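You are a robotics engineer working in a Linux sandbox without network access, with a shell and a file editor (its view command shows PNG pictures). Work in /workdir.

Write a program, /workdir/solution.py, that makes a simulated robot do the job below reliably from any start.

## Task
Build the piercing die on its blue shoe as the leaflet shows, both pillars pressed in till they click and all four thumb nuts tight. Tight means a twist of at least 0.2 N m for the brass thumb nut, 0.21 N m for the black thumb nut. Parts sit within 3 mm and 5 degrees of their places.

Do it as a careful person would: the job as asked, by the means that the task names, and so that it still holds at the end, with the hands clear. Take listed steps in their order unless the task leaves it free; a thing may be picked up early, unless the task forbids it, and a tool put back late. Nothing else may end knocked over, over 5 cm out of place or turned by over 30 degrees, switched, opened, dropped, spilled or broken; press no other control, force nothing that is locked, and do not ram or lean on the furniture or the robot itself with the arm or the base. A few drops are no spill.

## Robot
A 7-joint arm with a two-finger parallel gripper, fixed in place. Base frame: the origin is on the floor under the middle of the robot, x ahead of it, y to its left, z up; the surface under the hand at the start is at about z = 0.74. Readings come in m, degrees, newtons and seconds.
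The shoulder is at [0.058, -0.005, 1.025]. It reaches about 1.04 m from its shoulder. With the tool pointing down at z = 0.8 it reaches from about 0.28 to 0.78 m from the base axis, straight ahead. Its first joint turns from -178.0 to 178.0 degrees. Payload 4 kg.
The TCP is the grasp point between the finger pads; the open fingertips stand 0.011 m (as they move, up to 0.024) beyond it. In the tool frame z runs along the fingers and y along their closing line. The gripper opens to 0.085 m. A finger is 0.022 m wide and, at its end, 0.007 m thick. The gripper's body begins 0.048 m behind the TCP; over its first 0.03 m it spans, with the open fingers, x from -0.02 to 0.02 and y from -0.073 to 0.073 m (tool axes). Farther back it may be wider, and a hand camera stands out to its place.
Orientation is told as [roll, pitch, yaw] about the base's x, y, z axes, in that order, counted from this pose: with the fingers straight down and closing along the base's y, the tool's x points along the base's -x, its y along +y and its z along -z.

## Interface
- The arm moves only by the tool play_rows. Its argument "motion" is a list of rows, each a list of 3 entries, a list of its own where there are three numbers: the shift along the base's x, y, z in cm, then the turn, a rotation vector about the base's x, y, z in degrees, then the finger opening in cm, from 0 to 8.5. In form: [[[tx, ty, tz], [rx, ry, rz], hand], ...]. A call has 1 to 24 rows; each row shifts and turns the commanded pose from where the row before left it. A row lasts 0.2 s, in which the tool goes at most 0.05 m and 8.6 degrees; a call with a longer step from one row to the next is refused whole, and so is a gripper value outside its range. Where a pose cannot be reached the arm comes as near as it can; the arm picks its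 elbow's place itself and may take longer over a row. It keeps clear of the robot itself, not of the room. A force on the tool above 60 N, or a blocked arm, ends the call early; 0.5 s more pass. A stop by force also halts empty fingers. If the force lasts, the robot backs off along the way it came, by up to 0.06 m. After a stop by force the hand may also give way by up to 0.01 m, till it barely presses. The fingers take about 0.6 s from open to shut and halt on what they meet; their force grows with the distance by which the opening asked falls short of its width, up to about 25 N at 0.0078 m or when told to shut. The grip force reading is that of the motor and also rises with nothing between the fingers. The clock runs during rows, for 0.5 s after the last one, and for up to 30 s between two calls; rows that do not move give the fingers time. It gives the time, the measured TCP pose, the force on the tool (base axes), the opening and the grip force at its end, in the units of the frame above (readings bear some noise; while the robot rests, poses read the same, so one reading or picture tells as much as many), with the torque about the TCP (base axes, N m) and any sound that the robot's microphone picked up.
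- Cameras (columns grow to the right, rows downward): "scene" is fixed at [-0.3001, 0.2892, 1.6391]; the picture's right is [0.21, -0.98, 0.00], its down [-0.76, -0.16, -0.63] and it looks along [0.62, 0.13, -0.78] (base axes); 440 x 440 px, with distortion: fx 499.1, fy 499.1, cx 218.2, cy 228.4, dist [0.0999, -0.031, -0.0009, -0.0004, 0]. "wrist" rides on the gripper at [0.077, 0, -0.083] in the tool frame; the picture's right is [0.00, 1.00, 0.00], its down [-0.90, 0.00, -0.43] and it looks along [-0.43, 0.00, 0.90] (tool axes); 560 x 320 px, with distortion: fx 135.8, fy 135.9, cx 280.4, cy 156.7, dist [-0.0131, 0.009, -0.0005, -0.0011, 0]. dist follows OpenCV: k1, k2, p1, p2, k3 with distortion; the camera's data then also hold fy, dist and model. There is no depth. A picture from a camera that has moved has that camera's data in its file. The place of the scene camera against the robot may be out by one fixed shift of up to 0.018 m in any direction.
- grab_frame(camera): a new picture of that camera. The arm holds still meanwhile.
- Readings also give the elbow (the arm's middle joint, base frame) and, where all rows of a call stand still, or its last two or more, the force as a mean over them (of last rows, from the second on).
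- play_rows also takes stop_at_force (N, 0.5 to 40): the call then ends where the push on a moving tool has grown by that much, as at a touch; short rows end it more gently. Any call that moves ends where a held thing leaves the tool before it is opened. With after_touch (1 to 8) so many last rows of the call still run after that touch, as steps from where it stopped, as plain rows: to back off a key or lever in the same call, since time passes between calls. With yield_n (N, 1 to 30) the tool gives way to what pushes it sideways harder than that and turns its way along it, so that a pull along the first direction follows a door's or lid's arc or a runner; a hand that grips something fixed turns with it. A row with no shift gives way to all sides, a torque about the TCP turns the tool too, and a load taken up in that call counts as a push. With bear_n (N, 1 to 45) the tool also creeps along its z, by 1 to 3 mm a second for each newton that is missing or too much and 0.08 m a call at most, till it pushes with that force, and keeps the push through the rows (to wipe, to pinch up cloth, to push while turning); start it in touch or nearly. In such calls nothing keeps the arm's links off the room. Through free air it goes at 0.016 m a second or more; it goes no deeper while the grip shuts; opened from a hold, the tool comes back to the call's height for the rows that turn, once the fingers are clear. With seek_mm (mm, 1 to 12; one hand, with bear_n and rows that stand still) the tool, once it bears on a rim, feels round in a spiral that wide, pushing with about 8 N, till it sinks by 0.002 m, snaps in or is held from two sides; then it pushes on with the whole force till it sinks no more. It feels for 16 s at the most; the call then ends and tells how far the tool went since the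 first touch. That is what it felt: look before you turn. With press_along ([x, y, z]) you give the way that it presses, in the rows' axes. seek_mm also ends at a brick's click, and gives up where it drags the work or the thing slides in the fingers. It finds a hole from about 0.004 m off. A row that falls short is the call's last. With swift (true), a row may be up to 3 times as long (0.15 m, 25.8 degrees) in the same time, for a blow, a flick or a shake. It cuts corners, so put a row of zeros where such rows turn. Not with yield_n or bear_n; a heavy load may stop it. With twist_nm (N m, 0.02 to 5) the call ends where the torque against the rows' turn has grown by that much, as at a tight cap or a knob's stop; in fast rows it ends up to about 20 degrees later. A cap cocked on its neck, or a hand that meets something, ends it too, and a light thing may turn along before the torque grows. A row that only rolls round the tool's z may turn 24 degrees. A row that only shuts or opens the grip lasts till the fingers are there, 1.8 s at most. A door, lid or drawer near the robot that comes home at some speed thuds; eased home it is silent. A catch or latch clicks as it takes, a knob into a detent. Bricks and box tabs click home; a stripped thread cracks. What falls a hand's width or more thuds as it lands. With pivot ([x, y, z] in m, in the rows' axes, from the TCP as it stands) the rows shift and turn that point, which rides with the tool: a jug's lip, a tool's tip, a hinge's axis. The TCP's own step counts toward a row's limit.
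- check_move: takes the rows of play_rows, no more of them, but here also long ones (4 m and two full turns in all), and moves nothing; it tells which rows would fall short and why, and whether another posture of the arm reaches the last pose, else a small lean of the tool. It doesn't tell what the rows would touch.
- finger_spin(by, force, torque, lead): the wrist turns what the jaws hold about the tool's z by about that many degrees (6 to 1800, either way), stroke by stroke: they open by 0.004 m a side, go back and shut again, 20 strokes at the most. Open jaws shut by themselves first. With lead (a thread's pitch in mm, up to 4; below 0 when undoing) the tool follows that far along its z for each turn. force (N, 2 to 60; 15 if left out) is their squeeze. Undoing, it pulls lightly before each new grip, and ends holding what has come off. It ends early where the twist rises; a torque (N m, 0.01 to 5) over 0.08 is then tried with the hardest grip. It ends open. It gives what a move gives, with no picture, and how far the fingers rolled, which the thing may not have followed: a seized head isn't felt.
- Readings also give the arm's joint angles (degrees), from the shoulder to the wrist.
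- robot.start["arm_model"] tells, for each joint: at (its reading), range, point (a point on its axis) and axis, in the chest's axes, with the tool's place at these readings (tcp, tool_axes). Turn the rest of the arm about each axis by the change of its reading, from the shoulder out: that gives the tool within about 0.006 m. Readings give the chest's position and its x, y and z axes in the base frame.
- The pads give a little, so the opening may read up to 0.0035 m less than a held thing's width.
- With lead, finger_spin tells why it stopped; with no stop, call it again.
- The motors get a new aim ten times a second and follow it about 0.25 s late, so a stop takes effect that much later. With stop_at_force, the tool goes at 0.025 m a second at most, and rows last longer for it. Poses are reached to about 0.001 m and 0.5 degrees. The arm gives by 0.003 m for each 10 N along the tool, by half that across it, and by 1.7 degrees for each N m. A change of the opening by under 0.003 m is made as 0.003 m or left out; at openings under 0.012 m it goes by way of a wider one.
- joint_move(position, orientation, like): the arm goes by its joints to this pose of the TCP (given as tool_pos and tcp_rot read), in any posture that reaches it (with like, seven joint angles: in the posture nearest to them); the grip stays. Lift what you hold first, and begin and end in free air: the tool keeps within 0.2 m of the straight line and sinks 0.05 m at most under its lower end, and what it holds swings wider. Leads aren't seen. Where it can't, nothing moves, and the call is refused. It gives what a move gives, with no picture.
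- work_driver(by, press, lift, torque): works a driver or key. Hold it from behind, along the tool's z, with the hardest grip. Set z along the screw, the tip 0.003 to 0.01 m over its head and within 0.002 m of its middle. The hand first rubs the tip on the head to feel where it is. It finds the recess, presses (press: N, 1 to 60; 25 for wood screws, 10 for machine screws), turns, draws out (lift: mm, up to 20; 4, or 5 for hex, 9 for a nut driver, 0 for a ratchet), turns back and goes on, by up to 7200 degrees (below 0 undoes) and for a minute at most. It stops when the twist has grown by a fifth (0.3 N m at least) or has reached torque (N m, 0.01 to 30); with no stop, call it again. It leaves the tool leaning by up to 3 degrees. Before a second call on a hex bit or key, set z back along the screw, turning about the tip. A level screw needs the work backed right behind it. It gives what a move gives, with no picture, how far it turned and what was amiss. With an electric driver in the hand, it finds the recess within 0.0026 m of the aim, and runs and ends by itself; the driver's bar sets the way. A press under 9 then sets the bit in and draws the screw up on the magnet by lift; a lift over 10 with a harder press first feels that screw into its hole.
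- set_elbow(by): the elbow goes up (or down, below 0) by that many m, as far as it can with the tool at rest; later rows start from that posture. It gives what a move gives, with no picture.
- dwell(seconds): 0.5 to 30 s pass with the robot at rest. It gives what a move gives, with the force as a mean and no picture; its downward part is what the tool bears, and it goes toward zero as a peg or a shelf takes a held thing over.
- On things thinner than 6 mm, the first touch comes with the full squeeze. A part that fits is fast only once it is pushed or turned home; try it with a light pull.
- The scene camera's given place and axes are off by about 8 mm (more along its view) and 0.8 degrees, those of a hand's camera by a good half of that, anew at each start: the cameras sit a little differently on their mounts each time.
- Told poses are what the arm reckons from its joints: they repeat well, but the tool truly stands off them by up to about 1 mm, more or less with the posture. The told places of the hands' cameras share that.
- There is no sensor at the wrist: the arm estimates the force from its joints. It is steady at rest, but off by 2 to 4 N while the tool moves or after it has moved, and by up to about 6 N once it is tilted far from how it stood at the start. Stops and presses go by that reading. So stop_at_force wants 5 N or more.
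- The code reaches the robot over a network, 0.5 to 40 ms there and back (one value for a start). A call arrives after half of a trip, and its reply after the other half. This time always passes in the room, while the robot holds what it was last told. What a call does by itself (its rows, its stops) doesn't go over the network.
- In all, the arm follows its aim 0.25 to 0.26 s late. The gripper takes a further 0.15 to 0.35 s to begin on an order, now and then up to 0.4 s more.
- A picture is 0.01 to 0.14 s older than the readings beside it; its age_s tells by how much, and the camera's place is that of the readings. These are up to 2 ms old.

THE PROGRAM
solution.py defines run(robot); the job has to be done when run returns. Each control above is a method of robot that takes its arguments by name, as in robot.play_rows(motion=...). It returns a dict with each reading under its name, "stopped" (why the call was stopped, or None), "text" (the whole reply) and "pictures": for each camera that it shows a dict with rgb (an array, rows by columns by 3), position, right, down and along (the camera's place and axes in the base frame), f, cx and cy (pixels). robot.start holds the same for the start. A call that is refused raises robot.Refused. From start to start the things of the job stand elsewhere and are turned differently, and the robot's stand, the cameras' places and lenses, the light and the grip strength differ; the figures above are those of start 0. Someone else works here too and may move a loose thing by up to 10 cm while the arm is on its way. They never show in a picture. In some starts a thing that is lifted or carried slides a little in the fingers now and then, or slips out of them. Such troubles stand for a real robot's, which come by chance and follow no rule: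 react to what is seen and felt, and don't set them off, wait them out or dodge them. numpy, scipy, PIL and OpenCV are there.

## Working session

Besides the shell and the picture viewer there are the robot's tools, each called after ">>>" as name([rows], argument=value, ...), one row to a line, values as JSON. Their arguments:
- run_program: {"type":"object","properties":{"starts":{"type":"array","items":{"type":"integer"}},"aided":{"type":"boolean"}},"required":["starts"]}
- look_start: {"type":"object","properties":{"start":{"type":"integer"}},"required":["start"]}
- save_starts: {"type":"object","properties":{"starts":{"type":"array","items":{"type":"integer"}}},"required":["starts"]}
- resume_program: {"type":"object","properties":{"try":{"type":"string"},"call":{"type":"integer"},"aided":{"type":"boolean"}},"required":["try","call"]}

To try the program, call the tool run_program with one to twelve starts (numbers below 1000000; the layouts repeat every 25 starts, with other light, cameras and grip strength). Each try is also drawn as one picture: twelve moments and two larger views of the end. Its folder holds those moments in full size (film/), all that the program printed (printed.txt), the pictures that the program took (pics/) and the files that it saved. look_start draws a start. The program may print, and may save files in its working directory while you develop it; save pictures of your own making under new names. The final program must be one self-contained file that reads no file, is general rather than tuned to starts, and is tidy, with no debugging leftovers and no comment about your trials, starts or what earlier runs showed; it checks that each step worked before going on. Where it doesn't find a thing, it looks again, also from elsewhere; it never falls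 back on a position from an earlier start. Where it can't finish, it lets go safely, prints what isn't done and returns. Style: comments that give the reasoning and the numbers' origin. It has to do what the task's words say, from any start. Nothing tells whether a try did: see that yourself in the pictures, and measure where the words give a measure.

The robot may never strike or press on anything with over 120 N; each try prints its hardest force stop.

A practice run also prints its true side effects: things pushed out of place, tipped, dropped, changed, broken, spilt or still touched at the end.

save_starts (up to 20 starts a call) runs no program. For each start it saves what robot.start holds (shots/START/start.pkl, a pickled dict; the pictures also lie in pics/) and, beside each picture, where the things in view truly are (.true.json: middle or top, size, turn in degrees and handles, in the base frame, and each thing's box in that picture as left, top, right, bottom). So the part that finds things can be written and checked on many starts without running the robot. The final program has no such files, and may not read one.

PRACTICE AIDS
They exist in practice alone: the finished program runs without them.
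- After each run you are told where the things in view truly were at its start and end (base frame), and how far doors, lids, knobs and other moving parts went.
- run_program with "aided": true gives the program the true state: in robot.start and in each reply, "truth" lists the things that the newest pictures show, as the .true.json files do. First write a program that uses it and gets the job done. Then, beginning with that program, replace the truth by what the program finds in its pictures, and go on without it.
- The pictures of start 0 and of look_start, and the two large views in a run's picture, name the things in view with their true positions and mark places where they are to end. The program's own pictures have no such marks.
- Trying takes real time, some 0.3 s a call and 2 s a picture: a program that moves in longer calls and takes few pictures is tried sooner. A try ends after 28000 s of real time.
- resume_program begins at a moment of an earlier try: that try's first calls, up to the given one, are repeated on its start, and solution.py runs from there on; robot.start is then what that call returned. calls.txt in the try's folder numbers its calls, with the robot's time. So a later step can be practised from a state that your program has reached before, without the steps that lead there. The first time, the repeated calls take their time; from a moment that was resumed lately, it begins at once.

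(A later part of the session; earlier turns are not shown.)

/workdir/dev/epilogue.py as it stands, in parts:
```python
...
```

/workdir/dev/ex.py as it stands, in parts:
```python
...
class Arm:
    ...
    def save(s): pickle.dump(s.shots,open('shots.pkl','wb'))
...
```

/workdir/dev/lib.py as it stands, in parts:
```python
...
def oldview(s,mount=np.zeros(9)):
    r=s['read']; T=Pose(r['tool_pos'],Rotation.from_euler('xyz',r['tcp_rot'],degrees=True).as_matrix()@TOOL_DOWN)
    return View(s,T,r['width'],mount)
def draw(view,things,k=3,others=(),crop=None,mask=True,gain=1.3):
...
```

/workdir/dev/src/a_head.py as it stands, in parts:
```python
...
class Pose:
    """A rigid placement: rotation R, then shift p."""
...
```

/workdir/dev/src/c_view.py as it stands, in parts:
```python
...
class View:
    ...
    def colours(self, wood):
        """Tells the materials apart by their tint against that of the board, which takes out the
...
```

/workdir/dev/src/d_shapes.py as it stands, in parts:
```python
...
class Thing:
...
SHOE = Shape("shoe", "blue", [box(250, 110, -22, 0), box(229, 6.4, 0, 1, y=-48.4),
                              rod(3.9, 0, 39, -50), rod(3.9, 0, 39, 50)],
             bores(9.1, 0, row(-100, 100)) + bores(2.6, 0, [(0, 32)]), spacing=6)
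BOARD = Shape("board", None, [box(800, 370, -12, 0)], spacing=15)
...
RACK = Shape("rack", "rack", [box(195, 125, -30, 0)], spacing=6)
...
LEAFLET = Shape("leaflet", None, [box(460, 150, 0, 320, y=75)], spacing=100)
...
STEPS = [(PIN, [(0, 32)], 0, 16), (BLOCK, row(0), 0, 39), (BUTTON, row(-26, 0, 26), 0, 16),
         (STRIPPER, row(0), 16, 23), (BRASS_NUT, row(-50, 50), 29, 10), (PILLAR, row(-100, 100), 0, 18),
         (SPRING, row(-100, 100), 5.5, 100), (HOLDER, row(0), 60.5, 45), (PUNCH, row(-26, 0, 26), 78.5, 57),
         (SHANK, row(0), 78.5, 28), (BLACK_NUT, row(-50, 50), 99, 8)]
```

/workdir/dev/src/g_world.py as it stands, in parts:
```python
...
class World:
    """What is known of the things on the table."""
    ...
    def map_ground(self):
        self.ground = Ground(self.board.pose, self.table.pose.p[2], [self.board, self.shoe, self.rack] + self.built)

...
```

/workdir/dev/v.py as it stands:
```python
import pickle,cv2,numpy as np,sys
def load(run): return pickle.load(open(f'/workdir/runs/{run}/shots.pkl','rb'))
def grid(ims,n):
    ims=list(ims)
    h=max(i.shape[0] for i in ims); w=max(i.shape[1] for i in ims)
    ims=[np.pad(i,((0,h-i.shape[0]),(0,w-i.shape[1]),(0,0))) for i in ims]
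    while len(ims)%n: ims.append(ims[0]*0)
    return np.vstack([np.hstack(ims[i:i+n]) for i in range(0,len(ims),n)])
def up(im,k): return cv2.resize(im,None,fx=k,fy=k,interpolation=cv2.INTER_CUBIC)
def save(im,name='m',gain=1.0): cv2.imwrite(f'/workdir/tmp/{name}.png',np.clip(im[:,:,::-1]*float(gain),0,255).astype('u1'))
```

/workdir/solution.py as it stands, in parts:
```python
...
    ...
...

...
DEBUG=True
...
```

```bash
    for _ in range(3 if tools else 0):
        chosen.append(max(tools, key=merit))
    return sorted(chosen, key=wrist_angle)
'''
s=s.replace('''        return [(150 * (rise - early[0]), pose.raised(rise) @ spin @ hold, spin @ hold)
                for rise in early for spin in spins_of(part)]
''','''        stops = [(rise, pose.raised(rise) @ spin @ hold) for rise in early for spin in spins_of(part)]
        # A nut's first stroke should be long, so it starts with the wrist wound back.
        return [(150 * (rise - early[0]) + (part in TIGHT) * (WRIST_RANGE - wrist_angle(tool)) / 100, tool, hold)
                for rise, tool in stops]
''')
open(p,'w').write(s)
E
cat > src/i_scout.py <<'E'
# ---------------------------------------------------------------------------------------------
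# Looking round
# ---------------------------------------------------------------------------------------------

# Eight views from 0.26 m cover the board; x and y in the shoe's frame.
SURVEY = np.array([(110, 120), (330, 120), (330, -125), (110, -125),
                   (-110, -125), (-330, -125), (-330, 120), (-110, 120)]) * MM


class Scout:
    """Takes the hand round the workplace, and keeps the world up to date."""

    def __init__(self, robot):
        self.robot, self.arm = robot, Arm(robot)
        self.mount, self.wood, self.world = np.zeros(9), None, None
        self.load = None  # the part in the fingers, as a thing in the tool's frame

    def look(self):
        picture = self.robot.grab_frame(camera="wrist")["pictures"]["wrist"]
        view = View(picture, self.arm.pose, self.arm.width, self.mount)
        return view if self.wood is None else view.colours(self.wood)

    def go(self, tool, opening=None):
        """Travels to the pose; empty fingers go to the opening on the way."""
        width = self.arm.width
        if opening is not None:
            self.arm.opening, width = opening, max(width, opening)
        self.arm.follow(self.world.route(self.arm.aim, tool, width, self.load))

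    def look_from(self, tools):
        """A view from the first of the poses, as a list that is empty if there is none."""
        for tool in tools:
            self.go(tool, FULL_OPEN)
            return [self.look()]
        return []

    def find_shoe(self):
        """Looks down on the likeliest blue slabs in the scene camera's picture, then all round the
        base. From 0.34 m the fingers stay above everything on the table, the leaflet too."""
        scene = View(self.robot.grab_frame(camera="scene")["pictures"]["scene"])
        places = [rough.p for rough, _ in spot_shoe(scene, Grid(level((0.35, 0, 0)), (0.6, 0.85), 0.005), 3)]
        places += [0.55 * bearing(way) + UP * (TABLE_TOP + SHOE_RISE) for way in (0, 30, 60, 90, -30, -60, -90)]
        for place in places:
            for tool in itertools.islice(viewpoints(place, 0.34, [], about(heading(place) + 180), TABLE_TOP + 0.28), 1):
                self.arm.jump(tool)
                view = self.look()
                for rough, _ in spot_shoe(view, Grid(level(place), (0.3, 0.3), 0.003), 2):
                    shoe = fit_shoe(view, rough)
                    if shoe:
                        return shoe
        raise Trouble("the shoe is not to be seen")

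    def touch(self, top, yaws, force=6.0):
        """Touches down on the point with the shut fingertips. Returns the height that it finds."""
        tools = [tool_pose(top + UP * fingertip(0), yaw) for yaw in yaws]
        others = [thing for thing in self.world.obstacles() if thing.distance(top) > 3 * MM]
        tool = min(tools, key=lambda tool: strain(tool) - 200 * hand_gap(tool.raised(3 * MM), 0, others, 5 * MM))
        self.go(tool.raised(0.025), 0.0)
        self.arm.lower(tool.p[2] - 0.025)
        # The arm gives under the push, so the height is read before it goes on.
        if force > 6:
            self.arm.lower(self.arm.pose.p[2] - 0.02, force, MM)
        z = self.arm.pose.p[2] - fingertip(0)
        self.arm.move(self.arm.aim.raised(0.03))
        return z

    def sweep_board(self, again=0):
        """Views that cover the board. A further round looks from between the places of the last,
        with the hand turned. The fingers stay 3 cm over the pillars in the rack."""
        shoe, views = self.world.shoe.pose, []
        for place in SURVEY * (1, 1.25, 0.6)[again]:
            views += self.look_from(viewpoints(shoe(np.r_[place, -0.022]), 0.26, self.world.obstacles(),
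                                               about(shoe.yaw - 90 + (0, 70, -70)[again]), shoe.p[2] + 0.143))
        return views

    def learn_the_workplace(self):
        shoe = self.find_shoe()
        shoe.pose = shoe.pose.at_height(TABLE_TOP + SHOE_RISE)
        self.world = world = World(shoe)
        outward = heading(shoe.pose.p - SHOULDER) + 180
        close = [view for yaw in (-120, -40, 40, 120) for view in self.look_from(
            viewpoints(shoe.pose.p, 0.17, [], about(outward + yaw), shoe.pose.p[2] + 0.06))]
        # The front of the shoe's middle is bare, and the fingers pass between the studs.
        shoe.pose = shoe.pose.at_height(self.touch(shoe.pose((0, -0.02, 0)), shoe.pose.yaw + np.array([0, 180])))
        world.table.pose = shoe.pose.raised(-SHOE_RISE)
        self.wood = tint_of_wood(shoe, close)
        world.leaflet = find_leaflet(shoe, [view.colours(self.wood) for view in close])
        views = self.sweep_board()
        self.mount = calibrate(shoe, close + views)
        self.wood = tint_of_wood(shoe, views)
        for view in close + views:
            view.colours(self.wood)
        world.leaflet, world.board = find_leaflet(shoe, close), find_board(shoe, views)
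        world.rack = find_rack(world.board, shoe, views)
        world.map_ground()
        self.sort_out(views)

    def missing(self):
        parts = [part for part, places, _, _ in STEPS for _ in places]
        for thing in self.world.built + self.world.loose:
            parts.remove(thing.shape)
        return parts

    def study(self, rough):
        """Looks closely, from three sides, at what may be a missing part. Notes and returns it."""
        world = self.world
        parts = [part for part in dict.fromkeys(self.missing())
                 if alike_in_colour(part, rough.shape) and part.round == rough.shape.round]
        if not parts or any(overlap(rough, other) for other in world.loose):
            return None
        views = [view for tool in views_round(rough, world) for view in self.look_from([tool])]
        thing, score = identify(parts, rough, world, views) if views else (None, 0.0)
        if DEBUG: print('study', rough.shape.name, '->', thing and (thing.shape.name, round(score, 2), (world.shoe.pose.inv()(thing.middle) * 1000).round(1), round(thing.pose.tilt, 1), round(heading(thing.pose.axis) - world.shoe.pose.yaw)))
        if score < 0.4:
            world.phantoms.append(rough)
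            return None
        world.loose.append(thing)
        return thing

    def sort_out(self, views):
        """Drops the loose things that the views no longer show, and looks for the missing ones."""
        world = self.world
        for thing in list(world.loose):
            near = best_views(views, thing.middle, 2)
            in_rack = not thing.shape.stands and thing.pose.tilt < 1
            if (top_shows(thing, near) if in_rack else
                    search([thing], near, lattice(0.002, MM), world.near(thing.middle, but=thing))[1]) < 0.38:
                world.loose.remove(thing)
        for rough in find_parts(self.missing(), world, views):
            self.study(rough)

    def look_for(self, part):
        """Searches the board, then more widely and from elsewhere, till one such part is known."""
        self.world.phantoms = []
        for again in range(3):
            self.world.margin = 0.2 if again else 0.07
            self.sort_out(self.sweep_board(again))
            if any(thing.shape is part for thing in self.world.loose):
                return
        raise Lost(f"no {part.name} is to be seen")
E
cat > src/j_job.py <<'E'
# ---------------------------------------------------------------------------------------------
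# Building
# ---------------------------------------------------------------------------------------------

HOSTS = {BUTTON: BLOCK, PUNCH: HOLDER, SHANK: HOLDER, BLACK_NUT: HOLDER}  # the others sit on the shoe
THREAD_PITCH = 1.25 * MM  # M8
TRIES = 7


class Builder(Scout):
    def __init__(self, robot):
        super().__init__(robot)
        self.origin = None  # where the fingers took the load
        self.shunned = []  # grasps that have failed on the present part

    def build(self):
        self.learn_the_workplace()
        for part, places, height, entry in STEPS:
            for place in places:
                self.install(Seat(part, place, height, entry))

    def install(self, seat):
        """Gets one part into its seat. After any mishap it looks at the whole board anew."""
        world, part, reason = self.world, seat.part, "it could not be taken in a way that fits"
        self.shunned, stale = [], False
        for _ in range(TRIES):
            try:
                if stale or not any(thing.shape is part for thing in world.loose):
                    stale = False
                    self.look_for(part)
                if self.fetch_and_fit(seat):
                    world.built.append(Thing(part, world.shoe.pose @ seat.local))
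                    world.map_ground()
                    return
            except Lost:
                raise
            except (Trouble, self.robot.Refused) as trouble:
                if DEBUG: print('TROUBLE', trouble)
                reason, stale = trouble, True
                self.let_go()
        raise Trouble(f"{part.name}: {reason}")

    def fetch_and_fit(self, seat):
        """Fits the handiest of the loose parts and returns True, or else moves one to where it
        can be taken better and returns False."""
        world = self.world
        things = [thing for thing in world.loose if thing.shape is seat.part]
        plans = [(plan, thing) for thing in things
                 for plan in [plan_carry(thing, world, at_seat(seat, world), seat.entry + 0.015, self.shunned)] if plan]
        if not plans:
            self.move_aside(things)
            return False
        (pick, put), thing = min(plans, key=lambda entry: sum(stop.cost for stop in entry[0]))
        if DEBUG: print('plan', seat.part.name, round(pick.cost, 1), round(put.cost, 1), 'lean', round(angle_between(pick.tool.axis, -UP)), round(angle_between(put.tool.axis, -UP)), 'wrist', round(wrist_angle(pick.tool)), round(wrist_angle(put.tool)))
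        self.take(thing, pick)
        self.lift()
        self.go(put.tool.raised(seat.entry + 0.012 - self.early(seat, put)))
        if seat.part in TIGHT:
            self.screw_on(seat, put)
        else:
            self.insert(seat, put)
        return True

    def early(self, seat, put):
        """How far over its seat the plan lets go of the part."""
        return (put.tool @ put.hold.inv()).p[2] - self.world.shoe.pose(seat.local.p)[2]

    def move_aside(self, things):
        world = self.world
        for thing in things:
            plan = plan_carry(thing, world, set_aside(thing, world), 0.04, self.shunned)
            slide = plan is None and not thing.shape.round
            plan = plan_drag(thing, world) if slide else plan
            if plan:
                break
        else:
            raise Trouble("the fingers have no room to take it")
        pick, put = plan
        if DEBUG: print('aside', thing.shape.name, round(pick.cost, 1), round(put.cost, 1), 'lean', round(angle_between(pick.tool.axis, -UP)), round(angle_between(put.tool.axis, -UP)), 'wrist', round(wrist_angle(pick.tool)), round(wrist_angle(put.tool)), 'tilt', round((put.tool @ put.hold.inv()).tilt))
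        self.take(thing, pick)
        if slide:
            self.arm.move(self.arm.aim.shifted(put.tool.p - pick.tool.p), 4 * MM)
        else:
            self.lift()
            self.go(put.tool.raised(0.03))
            self.arm.lower(put.tool.p[2] + 6 * MM, 8, 5 * MM)
            self.arm.lower(put.tool.p[2] - 0.5 * MM)
        moved = Thing(thing.shape, self.arm.pose @ self.load.pose)
        self.release(put.opening)
        self.study(moved)

    def take(self, thing, pick):
        """Looks at the thing once more from just over it, as it may have been moved, and grips it."""
        arm, world, part = self.arm, self.world, thing.shape
        top = thing.pose(part.corners)[:, 2].max()
        rise = max(top + 0.02, world.board.pose.p[2] + 0.05) - lowest(pick.tool, pick.opening)
        self.go(pick.tool.raised(max(min(rise, 0.07), 0.04)), pick.opening)
        pose = seen_again(thing, world, self.look())
        world.loose.remove(thing)
        if pose is None:
            raise Trouble("it is no longer where it was")
        tool = pose @ thing.pose.inv() @ pick.tool
        if DEBUG: print('take', ((pose.p - thing.pose.p) * 1000).round(1), 'joints', np.round(arm.joints))
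        arm.move(tool.at_height(arm.aim.p[2]))
        self.shunned.append(tool)
        if arm.lower(tool.p[2] + 0.012, 8, 5 * MM) or arm.lower(tool.p[2], 8, 3 * MM):
            raise Trouble("the fingers met something on the way down")
        arm.grip(0.0)
        if DEBUG: print('grip', arm.width, ((arm.pose.p - tool.p) * 1000).round(1))
        # The pads give, so the opening reads up to 3.5 mm less than the part's width.
        if not -4 * MM < arm.width - part.width < 2 * MM:
            raise Trouble("the fingers did not close on it squarely")
        # Shutting centres and squares the part; along the pads it stays where it lay.
        off = arm.pose.inv() @ tool
        pitch = np.degrees(Rotation.from_matrix(off.R).as_rotvec()[1])
        self.load = Thing(part, Pose(off.p * [1, 0, 1], turn([0, 1, 0], pitch)) @ (tool.inv() @ pose))
        self.load.pose = Pose(off.p * [1, 0, 1], turn([0, 1, 0], pitch)) @ pick.hold.inv()
        self.origin = Stop(0.0, arm.aim, pick.opening)
        tipped = thing.pose.tilt > 1
        self.gauge(self.look(), slack_of((1, 0.3, 0.7 if tipped else 0.2), (0, 2 if tipped else 0.3, 0)))

    def gauge(self, view, slack):
        """Corrects the load's place in the fingers from a view."""
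        tool, load = self.arm.pose, self.load
        pads = tool @ Pose(UP * (fingertip(load.shape.width) - load.shape.depth / 2))
        held = Thing(load.shape, tool @ load.pose)
        if slack[2] > MM:
            slides = box_corners(np.arange(-3, 4) * MM, [0], np.arange(-3, 13) * MM) @ tool.R.T
            slid, score = search([held], [view], slides)
            before = search([held], [view], slides[np.linalg.norm(slides, axis=1) < 1.5 * MM])[1]
            if DEBUG: print('slide', round(score, 2), round(before, 2), ((slid.pose.p - held.pose.p) @ tool.R * 1000).round(1))
            if score > before + 0.06:
                held = slid
        pose, share = refine(held, [view], slack, self.world.near(pads.p), (2, 1.5), pads)
        if DEBUG: print('gauge', ((pose(load.shape.middle) - tool(load.middle)) @ tool.R * 1000).round(1), round(pose.angle_to(tool @ load.pose), 1), round(share, 2))
        load.pose = tool.inv() @ pose

    def lift(self):
        """Straight up, which also draws a part out of its hole."""
        self.arm.move(self.arm.aim.raised(0.04), 0.01)

    def holding(self):
        return self.load is not None and self.arm.opening == 0 and self.arm.width > self.load.shape.width - 5 * MM

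    def release(self, opening, rise=0.04):
        self.arm.grip(opening)
        self.load = None
        self.arm.play(line(self.arm.aim, self.arm.aim.raised(0.012), 6 * MM))
        self.arm.move(drawn_in(self.arm.aim.raised(rise - 0.012)))

    def let_go(self):
        """After a mishap: puts a held part back where it came from and takes the hand up."""
        arm = self.arm
        arm.grip(arm.opening)
        if self.holding():
            arm.play(line(arm.aim, drawn_in(arm.aim.raised(0.04)), 0.01))
            arm.play(self.world.route(arm.aim, self.origin.tool.raised(0.04), arm.width, self.load))
            if arm.lower(self.origin.tool.p[2]) and not self.load.shape.stands:
                arm.seek(3, 8)
            arm.grip(self.origin.opening)
        elif self.origin is not None:
            arm.grip(max(arm.width + 4 * MM, arm.opening))
        self.load = self.origin = None
        arm.play(line(arm.aim, drawn_in(arm.aim.at_height(max(arm.aim.p[2] + 0.06, TABLE_TOP + 0.24))), 0.02))
        if self.world is not None:
            centre = self.world.shoe.pose.p
            arm.jump(tool_pose(0.8 * centre * [1, 1, 0] + UP * (TABLE_TOP + 0.31), heading(centre) + 180))

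    def aim_at(self, seat):
        """The tool pose that puts the load on its seat. One view shows both, so the errors of the
        camera and of the arm's posture cancel."""
        world, part, view = self.world, seat.part, self.look()
        if not self.holding():
            raise Trouble("it slipped out of the fingers")
        self.gauge(view, slack_of((0.5, 0.3, 1.2), (0, 0.7, 0)))
        held = Thing(part, self.arm.pose @ self.load.pose)
        host = next((thing for thing in world.built if thing.shape is HOSTS.get(part)), world.shoe)
        seen, share = refine(host, [view], slack_of((1.5, 1.5, 1), (0, 0, 0.5)), world.built + [world.shoe, held])
        target = seen @ host.pose.inv() @ world.shoe.pose @ seat.local
        if DEBUG: print('aim', ((target.p - world.shoe.pose(seat.local.p)) @ world.shoe.pose.R * 1000).round(1), round(wrap(seen.yaw - host.pose.yaw), 2), round(share, 2), 'held tilt', round(held.pose.tilt, 1))
        if part.round:
            target.R = swing(held.pose.axis, UP) @ held.pose.R
        elif abs(wrap(target.yaw - held.pose.yaw)) > 90:
            target = target @ level((0, 0, 0), 180)
        return target @ self.load.pose.inv()

    def insert(self, seat, put):
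        """Lowers the load into its seat. Where it lands on a rim, it feels round for the hole."""
        arm, part, early = self.arm, seat.part, self.early(seat, put)
        for _ in range(3):
            tool = self.aim_at(seat)
            # A part that is let go early stops there; the others go down till they bear.
            end = tool.p[2] + (early if early > MM else -3 * MM)
            near = tool.p[2] + early + (4 * MM if part is not BUTTON else 2 * MM)
            arm.clicked = False
            arm.move(tool.at_height(max(arm.aim.p[2], tool.p[2] + seat.entry + 6 * MM)))
            arm.move(tool.raised(seat.entry + 6 * MM), 0.01)
            met = arm.lower(tool.p[2] + seat.entry - 5 * MM)
            met = met or arm.lower(max(end, near + 4 * MM), 7, 4 * MM) or arm.lower(end)
            if DEBUG: print('down', round((arm.pose.p[2] - tool.p[2]) * 1000, 1), ((arm.pose.p - tool.p) * 1000).round(1)[:2], np.round(arm.reply['wrist_force']), arm.stopped)
            for reach in (2, 4):
                if arm.pose.p[2] > near and self.holding():
                    arm.seek(reach, 11)
                    if DEBUG: print('seek', round((arm.pose.p[2] - tool.p[2]) * 1000, 1), ((arm.pose.p - tool.p) * 1000).round(1)[:2], arm.stopped)
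                    if near < arm.pose.p[2] < tool.p[2] + seat.entry - 4 * MM:
                        arm.lower(end, 10)
            if not self.holding():
                raise Trouble("it slipped out of the fingers")
            if arm.pose.p[2] <= near:
                break
            arm.move(arm.aim.at_height(tool.p[2] + seat.entry + 0.012), 0.01)
        else:
            raise Trouble("it does not go in")
        if part is PILLAR and not arm.clicked:
            # It clicks at 12 to 20 N, on top of the push that stopped the way down.
            arm.lower(arm.pose.p[2] - 0.01, 22, MM)
            if DEBUG: print('press', round((arm.pose.p[2] - tool.p[2]) * 1000, 1), arm.clicked, np.round(arm.reply['wrist_force']))
        self.release(put.opening)
        self.check_seated(seat)

    def check_seated(self, seat):
        """Makes sure that the part is home: by its look or, failing that, by pressing on it."""
        world, part, view = self.world, seat.part, self.look()
        thing, around = Thing(part, world.shoe.pose @ seat.local), world.built + [world.shoe]
        shifts = box_corners(*[np.arange(-1, 2) * 0.7 * MM] * 2, np.arange(-1, min(seat.entry, 0.03) / MM + 2) * MM)
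        found, score = search([Thing(part, thing.pose.raised(MM))], [view], shifts - UP * MM, around)
        high = found.pose.p[2] - thing.pose.p[2]
        if DEBUG: print('seated', round(score, 2), ((found.pose.p - thing.pose.p) * 1000).round(1))
        if score > 0.3 and high < 1.5 * MM and (part is not PILLAR or self.arm.clicked):
            return
        # The middle of the block and of the holder is bare too, and a spring's wall is as wide as
        # the fingertips' corners reach; but there the pillar stands in the way.
        if part is SPRING:
            if high > 4 * MM:
                world.loose.append(found)
                raise Trouble("it hangs on the pillar")
            return
        top = thing.pose(UP * (part.high[2] if part is SHANK else part.top))
        high = self.touch(top + UP * max(high, 0), range(0, 360, 15), 35 if part is PILLAR else 12) - top[2]
        if DEBUG: print('touched', round(high * 1000, 1), self.arm.clicked)
        if high > 2 * MM:
            world.loose.append(Thing(part, thing.pose.raised(high)))
        if abs(high) > 2 * MM:
            raise Trouble("it is not home")

    def screw_on(self, seat, put):
        """Starts the nut on its stud, runs it down in strokes and tightens it."""
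        arm, part = self.arm, seat.part
        for _ in range(3):
            tool = self.aim_at(seat)
            axis = tool(self.load.pose.p)
            arm.move(tool.raised(seat.entry + 5 * MM), 0.01)
            arm.lower(tool.p[2] + 2 * MM, 5, MM)
            start = arm.pose.p[2] - tool.p[2]
            if DEBUG: print('nut down', round(start * 1000, 1), ((arm.pose.p - tool.p) * 1000).round(1)[:2], np.round(arm.reply['wrist_force']), self.load.pose.p.round(4))
            # The first stroke goes slowly, about the nut's own axis, and follows the thread.
            angles = np.arange(8, arm.joints[6] + 155, 8)
            arm.play([(level(axis - UP * THREAD_PITCH * angle / 360, -angle) @ Pose(-axis) @ arm.aim)
                      for angle in angles], trust=0.0, twist_nm=0.15)
            turned, bound = angles[-1], arm.stopped
            if DEBUG: print('first stroke', round((arm.pose.p[2] - tool.p[2]) * 1000, 1), arm.stopped, np.round(arm.reply['wrist_force']), arm.joints[6])
            # A light pull tells whether the thread has caught.
            bearing_z = arm.aim.p[2]
            caught = arm.lower(bearing_z + 7 * MM, 8, MM)
            if DEBUG: print('pull', round((arm.pose.p[2] - tool.p[2]) * 1000, 1), arm.stopped, np.round(arm.reply['wrist_force']))
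            if not self.holding():
                raise Trouble("it slipped out of the fingers")
            if caught and not bound:
                break
            arm.move(arm.aim.at_height(bearing_z))
            arm.roll(arm.joints[6] - 130, 8)
            arm.move(arm.aim.at_height(tool.p[2] + seat.entry + 0.012), 0.01)
        else:
            raise Trouble("its thread does not catch")
        arm.move(arm.aim.at_height(bearing_z))
        self.load = self.origin = None
        # From here on the tool is on the stud's axis, with the fingertips at the foot of the rim.
        centre = level(axis + UP * (part.foot + fingertip(part.width)))
        left = start - THREAD_PITCH * turned / 360
        for _ in range(16):
            self.regrip(centre.raised(max(left, 0)), part)
            stroke = arm.joints[6] + 155
            # In fast rows the stop comes up to 20 degrees late, so the last turns go slower.
            if not arm.roll(stroke, 23.5 if left > 2.2 * MM else 12, twist_nm=0.18):
                break
            left -= THREAD_PITCH * stroke / 360
        else:
            raise Trouble("it turns without getting tight")
        if DEBUG: print('run down', round(left * 1000, 1), arm.stopped, arm.joints[6])
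        self.tighten(centre, part)
        self.release(part.width + 8 * MM)
        self.check_seated(seat)

    def regrip(self, centre, part):
        """Opens the fingers, winds the wrist back and takes the nut again."""
        arm = self.arm
        arm.grip(part.width + 6 * MM)
        arm.roll(arm.joints[6] - 155, 23.5)
        arm.play([Pose(centre.p, swing(arm.aim.axis, -UP) @ arm.aim.R)] * 2)
        arm.grip(0.0)

    def tighten(self, centre, part):
        """Turns on until the twist is well over what the task asks. The reading has an offset, so
        the twist is what it drops by when the fingers open."""
        arm = self.arm
        for _ in range(8):
            held = arm.twist()
            arm.grip(part.width + 6 * MM)
            twist = held - arm.twist()
            if DEBUG: print('twist', held, round(twist, 3), arm.joints[6])
            if twist > TIGHT[part] + 0.06:
                return
            if arm.joints[6] < -100:
                self.regrip(centre, part)
            arm.grip(0.0)
            arm.roll(45, 2, twist_nm=TIGHT[part] + 0.1)
        raise Trouble("it does not get tight")


def run(robot):
    builder = Builder(robot)
    try:
        builder.build()
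        print("The die is built.")
    except (Trouble, robot.Refused) as trouble:
        built = builder.world.built if builder.world else []
        parts = [part.name for part, places, _, _ in STEPS for _ in places][len(built):]
        print(f"Stopped: {trouble}. Not fitted: {', '.join(parts)}.")
    builder.let_go()
E
python3 - <<'E'
p='/workdir/dev/src/a_head.py'; s=open(p).read()
s=s.replace('''def unit(v)''','''class Lost(Trouble):
    """A part cannot be found, so that trying again is of no use."""


def unit(v)''')
open(p,'w').write(s)
p='/workdir/dev/src/j_job.py'; s=open(p).read()
s=s.replace('''        self.load = Thing(part, Pose(off.p * [1, 0, 1], turn([0, 1, 0], pitch)) @ (tool.inv() @ pose))
        self.load.pose = Pose(''','''        self.load = Thing(part, Pose(''').replace("@ pick.hold.inv()\n        self.origin","@ pick.hold.inv())\n        self.origin")
open(p,'w').write(s)
E
cat > build.py <<'E'
"""python3 build.py [dev [N]] : writes /workdir/solution.py; dev keeps the DEBUG lines and logs; N = stop after N parts"""
import glob,sys,re
src='\n\n'.join(open(f).read().rstrip('\n')+'\n' for f in sorted(glob.glob('/workdir/dev/src/[a-r]_*.py')))
if len(sys.argv)>1:
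    src+='\n\nSTOP_AFTER=%s\n'%(sys.argv[2] if len(sys.argv)>2 else 99)+open('/workdir/dev/epilogue.py').read()
else:
    src=''.join(l for l in src.splitlines(True) if 'if DEBUG' not in l)
    assert 'DEBUG' not in src
open('/workdir/solution.py','w').write(src)
compile(src,'solution.py','exec'); print(len(src.splitlines()),'lines')
E
cat > epilogue.py <<'E'
import builtins,pickle,time,traceback,os
DEBUG=True
_T0=time.time(); _B=[]; _F=[]
def print(*a,**k):
    if not _F: _F.append(open('log.txt','w'))
    builtins.print(round(_B[0].arm.reply['time']) if _B else 0,f'[{_N[0]}|{_P[0]}|{time.time()-_T0:.0f}]',*a,file=_F[0],flush=True)
_N=[0];_P=[0]
class Counting:
    def __init__(s,r): s.r=r; s.start=r.start; s.Refused=r.Refused
    def __getattr__(s,k):
        f=getattr(s.r,k)
        def g(**kw):
            _N[0]+=1; out=f(**kw)
            if out.get('heard') or (out.get('stopped') and not any(x in kw for x in('stop_at_force','twist_nm','seek_mm'))): print('   <',k,out.get('heard'),out.get('stopped'))
            return out
        return g
def _dump(t): return t and (t.shape.name,t.pose.p,t.pose.R)
def _look(self):
    picture=self.robot.grab_frame(camera='wrist')['pictures']['wrist']; w=self.world
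    d=dict(picture); d['read']={k:v for k,v in self.arm.reply.items() if k not in('pictures','truth')}; d['mount']=self.mount; d['wood']=self.wood; d['load']=_dump(self.load)
    d['world']=w and dict(fixed=[_dump(t) for t in(w.shoe,w.board,w.rack,w.leaflet)],built=[_dump(t) for t in w.built],loose=[_dump(t) for t in w.loose])
    os.makedirs('v',exist_ok=True); pickle.dump(d,open(f'v/{_P[0]}.pkl','wb')); _P[0]+=1
    view=View(picture,self.arm.pose,self.arm.width,self.mount)
    return view if self.wood is None else view.colours(self.wood)
Scout.look=_look
class _Done(Exception): pass
_install=Builder.install
def _inst(self,seat):
    if len(self.world.built)>=STOP_AFTER: raise _Done
    print('==',seat.part.name,(seat.local.p*1000).round()[0]); _install(self,seat)
Builder.install=_inst
_init=Builder.__init__
def _i(self,robot): _init(self,robot); _B.append(self)
Builder.__init__=_i
_run=run
def run(robot):
    try: _run(Counting(robot))
    except _Done: print('stop')
    except Exception: print(traceback.format_exc()); builtins.print(traceback.format_exc()[-600:])
    builtins.print(len(_B[0].world.built) if _B[0].world else None,'built')
E
python3 build.py dev 5; python3 -c "
import sys; sys.path.insert(0,'/workdir'); import solution"; python3 -m pyflakes ../solution.py 2>&1 | head
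```

```text
1928 lines
python3.13: No module named pyflakes
```

>>> run_program(starts=[3,13,5,6])

```text
start 3: the program ran to its end; ended at 282 s after 162 calls; force stops 0; side effects: none; picture: runs/016_start3/film.png
truly, at the start (base frame, m): die spring middle [0.501, -0.261, 0.779], turned -37.0 degrees; die spring middle [0.609, -0.225, 0.779], turned 43.0 degrees; die block middle [0.347, 0.221, 0.76], turned -164.0 degrees; stripper plate middle [0.329, 0.131, 0.758], turned -4.0 degrees; punch holder middle [0.355, -0.08, 0.775], turned -90.0 degrees; shank plate middle [0.35, -0.355, 0.779], turned -90.0 degrees; stop pin middle [0.595, 0.12, 0.785], turned -90.0 degrees; die button middle [0.611, -0.087, 0.76], turned 102.0 degrees; piercing punch middle [0.525, 0.26, 0.785], turned -90.0 degrees; die button middle [0.648, -0.163, 0.76], turned 127.0 degrees; piercing punch middle [0.525, 0.2, 0.785], turned -90.0 degrees; die button middle [0.352, -0.227, 0.76], turned -72.0 degrees; piercing punch middle [0.525, 0.14, 0.785], turned -90.0 degrees; guide pillar middle [0.595, 0.255, 0.825], turned -90.0 degrees; guide pillar middle [0.595, 0.185, 0.825], turned -90.0 degrees; brass thumb nut middle [0.305, -0.243, 0.759], turned 9.0 degrees
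truly, at the end (base frame, m): die spring middle [0.501, -0.261, 0.779], turned -37.0 degrees; die spring middle [0.609, -0.225, 0.779], turned 43.0 degrees; die block middle [0.515, -0.079, 0.782], turned 90.0 degrees; stripper plate middle [0.329, 0.131, 0.758], turned -4.0 degrees; punch holder middle [0.355, -0.08, 0.775], turned -90.0 degrees; shank plate middle [0.35, -0.355, 0.779], turned -90.0 degrees; stop pin middle [0.547, -0.08, 0.777], turned -149.0 degrees; die button middle [0.515, -0.053, 0.782], turned -28.0 degrees; piercing punch middle [0.525, 0.26, 0.785], turned -90.0 degrees; die button middle [0.515, -0.105, 0.782], turned 120.0 degrees; piercing punch middle [0.525, 0.2, 0.785], turned -90.0 degrees; die button middle [0.515, -0.079, 0.782], turned -22.0 degrees; piercing punch middle [0.525, 0.14, 0.785], turned -90.0 degrees; guide pillar middle [0.595, 0.255, 0.825], turned -90.0 degrees; guide pillar middle [0.595, 0.185, 0.825], turned -90.0 degrees; brass thumb nut middle [0.305, -0.243, 0.759], turned 9.0 degrees
5 built

start 13: the program ran to its end; ended at 257 s after 142 calls; force stops 0; side effects: none; picture: runs/016_start13/film.png
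truly, at the start (base frame, m): die spring middle [0.54, 0.228, 0.779], turned -123.0 degrees; die spring middle [0.566, 0.382, 0.779], turned -135.0 degrees; die block middle [0.12, 0.53, 0.76], turned 96.0 degrees; stripper plate middle [0.094, 0.407, 0.758], turned -44.0 degrees; punch holder middle [0.291, 0.307, 0.775], turned -68.0 degrees; shank plate middle [0.493, 0.045, 0.779], turned -51.0 degrees; stop pin middle [0.336, 0.576, 0.785], turned -45.0 degrees; die button middle [0.376, 0.184, 0.76], turned -8.0 degrees; piercing punch middle [0.187, 0.626, 0.785], turned -45.0 degrees; die button middle [0.482, 0.473, 0.76], turned -54.0 degrees; piercing punch middle [0.23, 0.583, 0.785], turned -45.0 degrees; die button middle [0.724, 0.257, 0.76], turned 0.0 degrees; piercing punch middle [0.272, 0.541, 0.785], turned -45.0 degrees; guide pillar middle [0.24, 0.672, 0.825], turned -45.0 degrees; guide pillar middle [0.29, 0.622, 0.825], turned -45.0 degrees; brass thumb nut middle [0.699, 0.211, 0.759], turned 108.0 degrees
truly, at the end (base frame, m): die spring middle [0.54, 0.228, 0.779], turned -123.0 degrees; die spring middle [0.566, 0.382, 0.779], turned -135.0 degrees; die block middle [0.42, 0.378, 0.782], turned 135.0 degrees; stripper plate middle [0.094, 0.407, 0.758], turned -44.0 degrees; punch holder middle [0.291, 0.307, 0.775], turned -68.0 degrees; shank plate middle [0.493, 0.045, 0.779], turned -51.0 degrees; stop pin middle [0.444, 0.401, 0.777], turned -90.0 degrees; die button middle [0.42, 0.379, 0.782], turned -6.0 degrees; piercing punch middle [0.187, 0.626, 0.785], turned -45.0 degrees; die button middle [0.402, 0.397, 0.782], turned -6.0 degrees; piercing punch middle [0.23, 0.583, 0.785], turned -45.0 degrees; die button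 middle [0.438, 0.361, 0.782], turned -28.0 degrees; piercing punch middle [0.272, 0.541, 0.785], turned -45.0 degrees; guide pillar middle [0.24, 0.672, 0.825], turned -45.0 degrees; guide pillar middle [0.29, 0.622, 0.825], turned -45.0 degrees; brass thumb nut middle [0.38, 0.088, 0.759], turned 75.0 degrees
5 built

start 5: the program ran to its end; ended at 382 s after 194 calls; force stops 0; side effects: none; picture: runs/016_start5/film.png
truly, at the start (base frame, m): die spring middle [0.571, -0.398, 0.779], turned -76.0 degrees; die spring middle [0.367, -0.294, 0.779], turned -71.0 degrees; die block middle [0.408, 0.087, 0.76], turned -2.0 degrees; stripper plate middle [0.369, 0.2, 0.758], turned -91.0 degrees; punch holder middle [0.348, -0.14, 0.775], turned 87.0 degrees; shank plate middle [0.35, -0.405, 0.779], turned -90.0 degrees; stop pin middle [0.595, 0.07, 0.785], turned -90.0 degrees; die button middle [0.464, -0.372, 0.76], turned -126.0 degrees; piercing punch middle [0.525, 0.21, 0.785], turned -90.0 degrees; die button middle [0.586, -0.446, 0.76], turned 126.0 degrees; piercing punch middle [0.525, 0.15, 0.785], turned -90.0 degrees; die button middle [0.667, -0.372, 0.748], turned 87.0 degrees; piercing punch middle [0.525, 0.09, 0.785], turned -90.0 degrees; guide pillar middle [0.595, 0.205, 0.825], turned -90.0 degrees; guide pillar middle [0.595, 0.135, 0.825], turned -90.0 degrees; brass thumb nut middle [0.629, -0.31, 0.759], turned -112.0 degrees
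truly, at the end (base frame, m): die spring middle [0.571, -0.398, 0.779], turned -76.0 degrees; die spring middle [0.367, -0.294, 0.779], turned -71.0 degrees; die block middle [0.515, -0.13, 0.782], turned -90.0 degrees; stripper plate middle [0.369, 0.2, 0.758], turned -91.0 degrees; punch holder middle [0.348, -0.14, 0.775], turned 87.0 degrees; shank plate middle [0.35, -0.405, 0.779], turned -90.0 degrees; stop pin middle [0.547, -0.13, 0.777], turned -149.0 degrees; piercing punch middle [0.525, 0.21, 0.785], turned -90.0 degrees; die button middle [0.515, -0.13, 0.782], turned 164.0 degrees; piercing punch middle [0.525, 0.15, 0.785], turned -90.0 degrees; die button middle [0.515, -0.156, 0.782], turned -58.0 degrees; piercing punch middle [0.525, 0.09, 0.785], turned -90.0 degrees; guide pillar middle [0.595, 0.205, 0.825], turned -90.0 degrees; guide pillar middle [0.595, 0.135, 0.825], turned -90.0 degrees; brass thumb nut middle [0.629, -0.31, 0.759], turned -112.0 degrees; brass thumb nut middle [0.66, -0.462, 0.751], turned 36.0 degrees
5 built

start 6: the program ran to its end; ended at 291 s after 150 calls; force stops 0; side effects: none; picture: runs/016_start6/film.png
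truly, at the start (base frame, m): die spring middle [0.464, -0.49, 0.779], turned -124.0 degrees; die spring middle [0.689, -0.408, 0.755], turned 89.0 degrees; die block middle [0.463, 0.085, 0.76], turned 80.0 degrees; stripper plate middle [0.521, 0.268, 0.758], turned -165.0 degrees; punch holder middle [0.355, -0.083, 0.775], turned -76.0 degrees; shank plate middle [0.291, -0.403, 0.779], turned -85.0 degrees; stop pin middle [0.595, 0.07, 0.785], turned -90.0 degrees; die button middle [0.518, -0.381, 0.76], turned -143.0 degrees; piercing punch middle [0.525, 0.21, 0.785], turned -90.0 degrees; die button middle [0.613, -0.193, 0.76], turned -41.0 degrees; piercing punch middle [0.525, 0.15, 0.785], turned -90.0 degrees; die button middle [0.365, -0.447, 0.76], turned 37.0 degrees; piercing punch middle [0.525, 0.09, 0.785], turned -90.0 degrees; guide pillar middle [0.595, 0.205, 0.825], turned -90.0 degrees; guide pillar middle [0.595, 0.135, 0.825], turned -90.0 degrees; brass thumb nut middle [0.301, -0.236, 0.759], turned 9.0 degrees
truly, at the end (base frame, m): die spring middle [0.464, -0.49, 0.779], turned -124.0 degrees; die spring middle [0.689, -0.408, 0.755], turned 89.0 degrees; die block middle [0.515, -0.13, 0.782], turned -90.0 degrees; stripper plate middle [0.521, 0.268, 0.758], turned -165.0 degrees; punch holder middle [0.355, -0.083, 0.775], turned -76.0 degrees; shank plate middle [0.291, -0.403, 0.779], turned -85.0 degrees; stop pin middle [0.547, -0.13, 0.777], turned -149.0 degrees; die button middle [0.516, -0.156, 0.782], turned -164.0 degrees; piercing punch middle [0.525, 0.21, 0.785], turned -90.0 degrees; die button middle [0.516, -0.104, 0.782], turned -92.0 degrees; piercing punch middle [0.525, 0.15, 0.785], turned -90.0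 degrees; die button middle [0.516, -0.13, 0.782], turned 88.0 degrees; piercing punch middle [0.525, 0.09, 0.785], turned -90.0 degrees; guide pillar middle [0.595, 0.205, 0.825], turned -90.0 degrees; guide pillar middle [0.595, 0.135, 0.825], turned -90.0 degrees; brass thumb nut middle [0.301, -0.236, 0.759], turned 9.0 degrees
5 built
```

```bash
cd /workdir
sed -i 's/if DEBUG and score>0.3 and thing.shape in wanted.*$/if DEBUG > 1: print(least, thing.shape.name, round(score, 2), (world.shoe.pose.inv()(thing.middle) * 1000).round(), round(thing.pose.tilt))/' dev/src/f_find.py
grep -v "\] 0\.[0-9]* " runs/016_start5/log.txt | cut -c1-170; for s in 3 13 6; do echo; grep -E "study|aim|down|seek|TROUBLE|seated|touched|<" runs/016_start$s/log.txt | cut -d' ' -f3- | cut -c1-110; done
```

```text
106 [40|16|113] study brass thumb nut -> ('brass thumb nut', np.float64(0.57), array([331.9, 144.8, -23.2]), np.float64(52.9), 99)
127 [47|19|126] study die button -> ('die button', np.float64(0.54), array([241.8, 152.3, -26.9]), np.float64(87.3), 86)
127 [47|19|126] == stop pin 0.0
127 [47|19|126] plan stop pin 0.0 0.0 lean 0 0 wrist 37 -1
133 [49|20|129] take [-0.1  0.1  0. ] joints [ -7.  45. -26.  82.  21.  58.  22.]
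138 [53|20|132] grip 0.014 [-0.2 -0.1 -0.6]
144 [57|22|138] slide 0.47 0.46 [-3. -0.  4.]
151 [62|22|146] down 1.3 [0.5 0.6] [ 0. -0.  1.] stopped in row 6: the force on the tool changed by as much as was asked; the commanded pose now lies on the row's line, a
154 [66|23|149] seated 0.51 [ 0.7  0.  -1. ]
154 [66|23|149] == die block 0.0
154 [66|23|150] plan die block 0.0 0.0 lean 0 0 wrist -16 -72
159 [68|24|153] again die block 0.68 [-1. -1.  0.]
159 [68|24|153] take [-0.4 -0.5  0. ] joints [  3.  31. -13. 115.  11.  35. -26.]
165 [72|24|159] grip 0.0439 [-0.3 -0.  -0.1]
172 [76|26|167] slide 0.51 0.47 [-3.  0.  4.]
172 [76|26|167] gauge [-0.6  0.1  2. ] 2.0 0.77
179 [81|26|179] down -1.4 [ 0.4 -0.5] [-0.  0. -2.] None
183 [85|27|182] seated 0.6 [ 0.7 -0.7  0. ]
183 [85|27|182] == die button -26.0
183 [85|27|186] plan die button 0.0 0.1 lean 0 0 wrist -3 -48
190 [87|28|190] again die button 0.52 [1. 0. 0.]
190 [87|28|190] take [ 0.4 -0.2  0. ] joints [-45.  45.  -4.  82.   3.  53.  -5.]
195 [91|28|193] grip 0.0156 [-0.1  0.3 -0.7]
202 [95|30|200] slide 0.39 0.37 [-3.  0.  5.]
208 [100|30|209] down 9.3 [-0.   0.3] [0. 0. 1.] None
212 [104|31|212] seated 0.51 [ 0.7 -0.7  0. ]
212 [104|31|212] == die button 0.0
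212 [104|31|217] plan die button 0.0 0.1 lean 0 0 wrist -5 0
220 [106|32|221] again die button 0.53 [0. 0. 0.]
220 [106|32|221] take [-0.5 -0.1  0. ] joints [-41.  66.  -2.  36.   2.  78.  -5.]
226 [110|32|223] grip 0.0156 [0.5 0.2 0.5]
234 [115|34|231] slide 0.45 0.44 [-3.  0.  4.]
241 [120|34|237] down 10.0 [-0.  -0.4] [ 0. -0. -0.] None
244 [124|35|240] seated 0.48 [ 0.7  0.  -1. ]
244 [124|35|240] == die button 26.0
244 [124|35|247] aside die button 1.2 2.9 lean 23 46 wrist 33 -43 tilt 24
256 [126|36|252] again die button 0.5 [0. 0. 0.]
256 [126|36|252] take [-0.3  0.9  0. ] joints [-47.  55. -21.  69.   7.  39.  29.]
262 [130|36|255] grip 0.0161 [ 0.2  0.  -0.1]
262 [131|37|255] gauge [-0.2 -0.1  0.2] 2.6 0.46
288 [145|40|273] study die button -> ('die button', np.float64(0.6), array([282.4, -71. , -14. ]), np.float64(0.0), 162)
288 [145|40|273] plan die button 0.0 0.1 lean 0 0 wrist -1 -42
293 [147|41|276] again die button 0.54 [ 1. -1.  0.]
293 [147|41|276] take [ 0.3 -0.2  0. ] joints [-54.  47. -13.  78.  11.  56.  -8.]
298 [151|41|279] grip 0.0156 [-0.2 -0.2 -0.6]
300 [154|42|283]    < play_rows None stopped in row 12: the held thing left the tool; the commanded pose is now the measured one
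303 [154|42|283] TROUBLE the arm was held up (stopped in row 12: the held thing left the tool; the commanded pose is now the measured one)
338 [174|50|303] plan die button 0.0 0.1 lean 0 0 wrist 20 -42
344 [176|51|306] again die button 0.59 [1. 1. 0.]
344 [176|51|306] take [0.9 1.  0. ] joints [-50.  46. -25.  86.  22.  53.   3.]
349 [180|51|309] grip 0.0152 [ 0.1  0.5 -0.5]
354 [184|53|315] slide 0.38 0.37 [ 0. -0.  2.]
361 [189|53|321] down 12.7 [ 0.  -0.3] [ 1. -1.  1.] stopped in row 4: the force on the tool changed by as much as was asked; the commanded pose now lies on the row's lin
378 [190|53|368] seek 6.7 [-0.6 -0.5] None
382 [194|54|372] seated 0.51 [ 0.7 -0.7 -1. ]
382 [194|54|372] stop

study die button -> ('die button', np.float64(0.58), array([ 82.9, 133.2, -14. ]), np.float64(0.0), -16)
aim [ 0.2 -0.1 -0.8] 0.03 0.85 held tilt 0.1
down 1.6 [0.1 0.3] [-0. -2.  1.] stopped in row 6: the force on the tool changed by as much as was asked; the 
seated 0.52 [ 0.  0. -1.]
aim [ 0.   0.  -0.1] 0.01 0.97 held tilt 0.5
down -1.0 [-0.1 -0.4] [-1. -0. -4.] stopped in row 6: the force on the tool changed by as much as was asked; t
seated 0.61 [ 0.7 -0.7  0. ]
   < play_rows None stopped in row 6: the held thing left the tool; the commanded pose is now the measured one
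TROUBLE the arm was held up (stopped in row 6: the held thing left the tool; the commanded pose is now the mea
aim [0.3 0.7 0.1] 0.28 0.79 held tilt 0.1
down 9.4 [0.3 0.3] [-1.  1. -4.] None
seated 0.49 [ 0.  -0.7 -1. ]
aim [-0.5  0.6 -0.3] 0.22 0.81 held tilt 0.8
down 9.4 [-0.4 -0.5] [ 0. -2. -2.] None
seated 0.48 [ 0.7 -0.7 -1. ]
aim [-0.2  0.7  0.1] 0.16 0.67 held tilt 0.3
down 9.6 [ 0.4 -0.3] [-1. -1. -1.] None
seated 0.52 [ 0.7  0.  -1. ]

study brass thumb nut -> ('brass thumb nut', np.float64(0.62), array([ 176.8, -233.6,  -15. ]), np.float64(0.0
study die button -> ('die button', np.float64(0.57), array([299.6, 129.1, -14. ]), np.float64(0.0), -134)
aim [ 0.2  0.3 -0.7] 0.01 0.87 held tilt 0.1
down 0.8 [ 0.5 -0. ] [-0.  0.  2.] stopped in row 6: the force on the tool changed by as much as was asked; th
seated 0.52 [ 0.  0. -1.]
aim [-0.3 -0.   0.2] -0.04 0.96 held tilt 0.9
down -1.5 [-0.4 -0.2] [-0. -1.  0.] None
seated 0.52 [-0.7  0.7  1. ]
aim [-1.2  0.3  0.9] 0.06 0.7 held tilt 0.3
down 9.1 [-0.3 -0.1] [-1.  1.  2.] None
seated 0.48 [-0.7  0.7 -1. ]
aim [-0.8  0.1 -0.4] 0.02 0.85 held tilt 0.3
down 9.6 [-0.1 -0.3] [-0. -1.  3.] None
seated 0.47 [ 0.7  0.  -1. ]
aim [ 0.1 -0.   0. ] 0.3 0.63 held tilt 0.2
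down 10.2 [0.  0.2] [-1. -0.  1.] None
seated 0.51 [ 0.7 -0.7  1. ]

study stripper plate -> ('stripper plate', np.float64(0.55), array([-398.4,    6. ,  -15.5]), np.float64(0.0),
study brass thumb nut -> ('brass thumb nut', np.float64(0.4), array([ 105.3, -212.6,  -23. ]), np.float64(5.4)
study die spring -> ('die spring', np.float64(0.48), array([279. , 172.6, -15.4]), np.float64(79.3), -89)
aim [-0.   0.3 -0.7] 0.01 0.86 held tilt 0.1
down 1.1 [ 0.3 -0.1] [1. 0. 1.] stopped in row 6: the force on the tool changed by as much as was asked; the c
seated 0.52 [ 0.7 -0.7  0. ]
aim [ 0.4  0.  -0. ] -0.03 1.0 held tilt 0.6
down 0.1 [ 0.1 -0.1] [ 3. -0. -6.] stopped in row 6: the force on the tool changed by as much as was asked; th
seated 0.72 [ 0.7 -0.7  1. ]
aim [-0.   0.7 -0.2] 0.12 0.79 held tilt 0.5
down 9.4 [-0.1 -0.1] [ 2. -2.  1.] None
seated 0.55 [ 0.7  0.  -1. ]
aim [-0.   0.8 -0.5] 0.04 0.82 held tilt 0.4
down 9.7 [0.4 0.1] [0. 1. 3.] None
seated 0.5 [ 0.7  0.  -1. ]
aim [0.2 0.8 0.1] 0.07 0.68 held tilt 0.3
down 9.9 [ 0.2 -0.2] [3. 0. 1.] None
seated 0.56 [ 0.7 -0.7 -1. ]
```

```bash
cd /workdir; for s in 3 13 6; do grep -E "==|gauge" runs/016_start$s/log.txt | cut -d' ' -f3- | sed 's/gauge//' | tr '\n' ' ' | sed 's/==/\n/g'; done; echo; grep -E "study|\] 0\.[0-9]* " runs/016_start6/log.txt | head -40 | grep -E "brass|study" | cut -c1-150
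cat >> dev/lib.py <<'E'
SH={s.name:s for s in [SHOE,BOARD,RACK,LEAFLET]+[x[0] for x in STEPS]}
def _th(d): return d and Thing(SH[d[0]],Pose(d[1],d[2]))
def pic(run,n,mount=None):
    d=pickle.load(open(f'/workdir/runs/{run}/v/{n}.pkl','rb')); v=oldview(d,d['mount'] if mount is None else mount); v.d=d
    if d['wood'] is not None: v.colours(d['wood'])
    v.load=_th(d['load']); v.held=v.load and Thing(v.load.shape,v.tool@v.load.pose)
    return v
def world_at(run,n):
    W=pic(run,n).d['world']; f=[_th(x) for x in W['fixed']]; w=World(f[0]); w.board,w.rack,w.leaflet=f[1:]
    w.built=[_th(x) for x in W['built']]; w.loose=[_th(x) for x in W['loose']]
    if w.rack: w.map_ground()
    return w
E
cd dev; python3 - <<'E'
from lib import *
r='016_start6'; w=world_at(r,23); ims=[]
print(pic(r,23).mount.round(4))
for name,ns in (('brass',(16,17,18)),('spring',(19,20,21))):
    th=[t for t in w.loose if name in t.shape.name and t.pose.tilt>1][0]
    for n in ns: ims.append(draw(pic(r,n),[th],4,crop=(th.middle,45),mask=False))
save(grid(ims,3))
E
```

```text
 stop pin 0.0  [ 0.5 -0.3  0. ] 0.0 0.64  [-0.3  0.1 -0.9] 0.4 0.77 
 die block 0.0  [ 0.7 -0.5  0.4] 0.5 0.83  [-0.9  0.7  0.9] 0.0 0.82 
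 die button -26.0  [ 0.8 -0.3  0. ] 0.1 0.74  [ 0.3 -0.3  0. ] 0.0 0.81  [-0.2  0.3  0.8] 0.2 0.67 
 die button 0.0  [0.5 0.3 0.1] 0.1 0.5  [-0.2  0.   0.2] 0.6 0.69 
 die button 26.0  [0.7 0.  0. ] 0.0 0.81  [-0.2  0.3  0.5] 0.2 0.59 
 stop pin 0.0  [ 0.3 -0.2  0. ] 0.0 0.73  [-0.2 -0.  -0.1] 0.5 0.82 
 die block 0.0  [0.3 0.1 0.4] 0.3 0.93  [-1.5  0.1  2.1] 0.7 0.29 
 die button -26.0  [ 0.1 -0.4  0. ] 0.0 0.81  [-0.2  0.3  0.3] 0.1 0.77 
 die button 0.0  [-0.1 -0.2  0. ] 0.0 0.76  [-0.4 -0.4  0.2] 0.3 0.77 
 die button 26.0  [-0.  -0.2  0. ] 0.0 0.77  [-0.3  0.2  0.9] 0.4 0.61 
 stop pin 0.0  [ 0.1 -0.1  0. ] 0.1 0.64  [-0.1 -0.3 -0.7] 0.2 0.8 
 die block 0.0  [0.  0.2 0.4] 0.2 0.94  [-0.4 -0.7 -0.5] 0.8 0.79 
 die button -26.0  [ 0.2 -0.3  0. ] 0.0 0.58  [-0.3  0.3  1.4] 0.3 0.77 
 die button 0.0  [ 0.6 -0.2  0.1] 0.0 0.74  [-0.5  0.1 -0. ] 0.0 0.69 
 die button 26.0  [0.4 0.  0.1] 0.1 0.79  [-0.4 -0.1  0.9] 0.4 0.9 
68 [31|13|91] 0.47 brass thumb nut 0.65 [ 157. -154.  -15.] 0
68 [31|13|91] 0.47 brass thumb nut 0.46 [ 106. -217.  -27.] 0
68 [31|13|104] 0.33 brass thumb nut 0.56 [ 101. -219.  -23.] 45
110 [37|16|125] study stripper plate -> ('stripper plate', np.float64(0.55), array([-398.4,    6. ,  -15.5]), np.float64(0.0), 24)
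131 [44|19|140] study brass thumb nut -> ('brass thumb nut', np.float64(0.4), array([ 105.3, -212.6,  -23. ]), np.float64(5.4), -7)
152 [53|22|155] study die spring -> ('die spring', np.float64(0.48), array([279. , 172.6, -15.4]), np.float64(79.3), -89)
[-1.8000e-03  2.6000e-03  1.0300e-02 -4.0000e-04  1.4200e-02  3.7000e-03
 -8.5640e-01 -7.0380e-01 -1.9213e+00]
```

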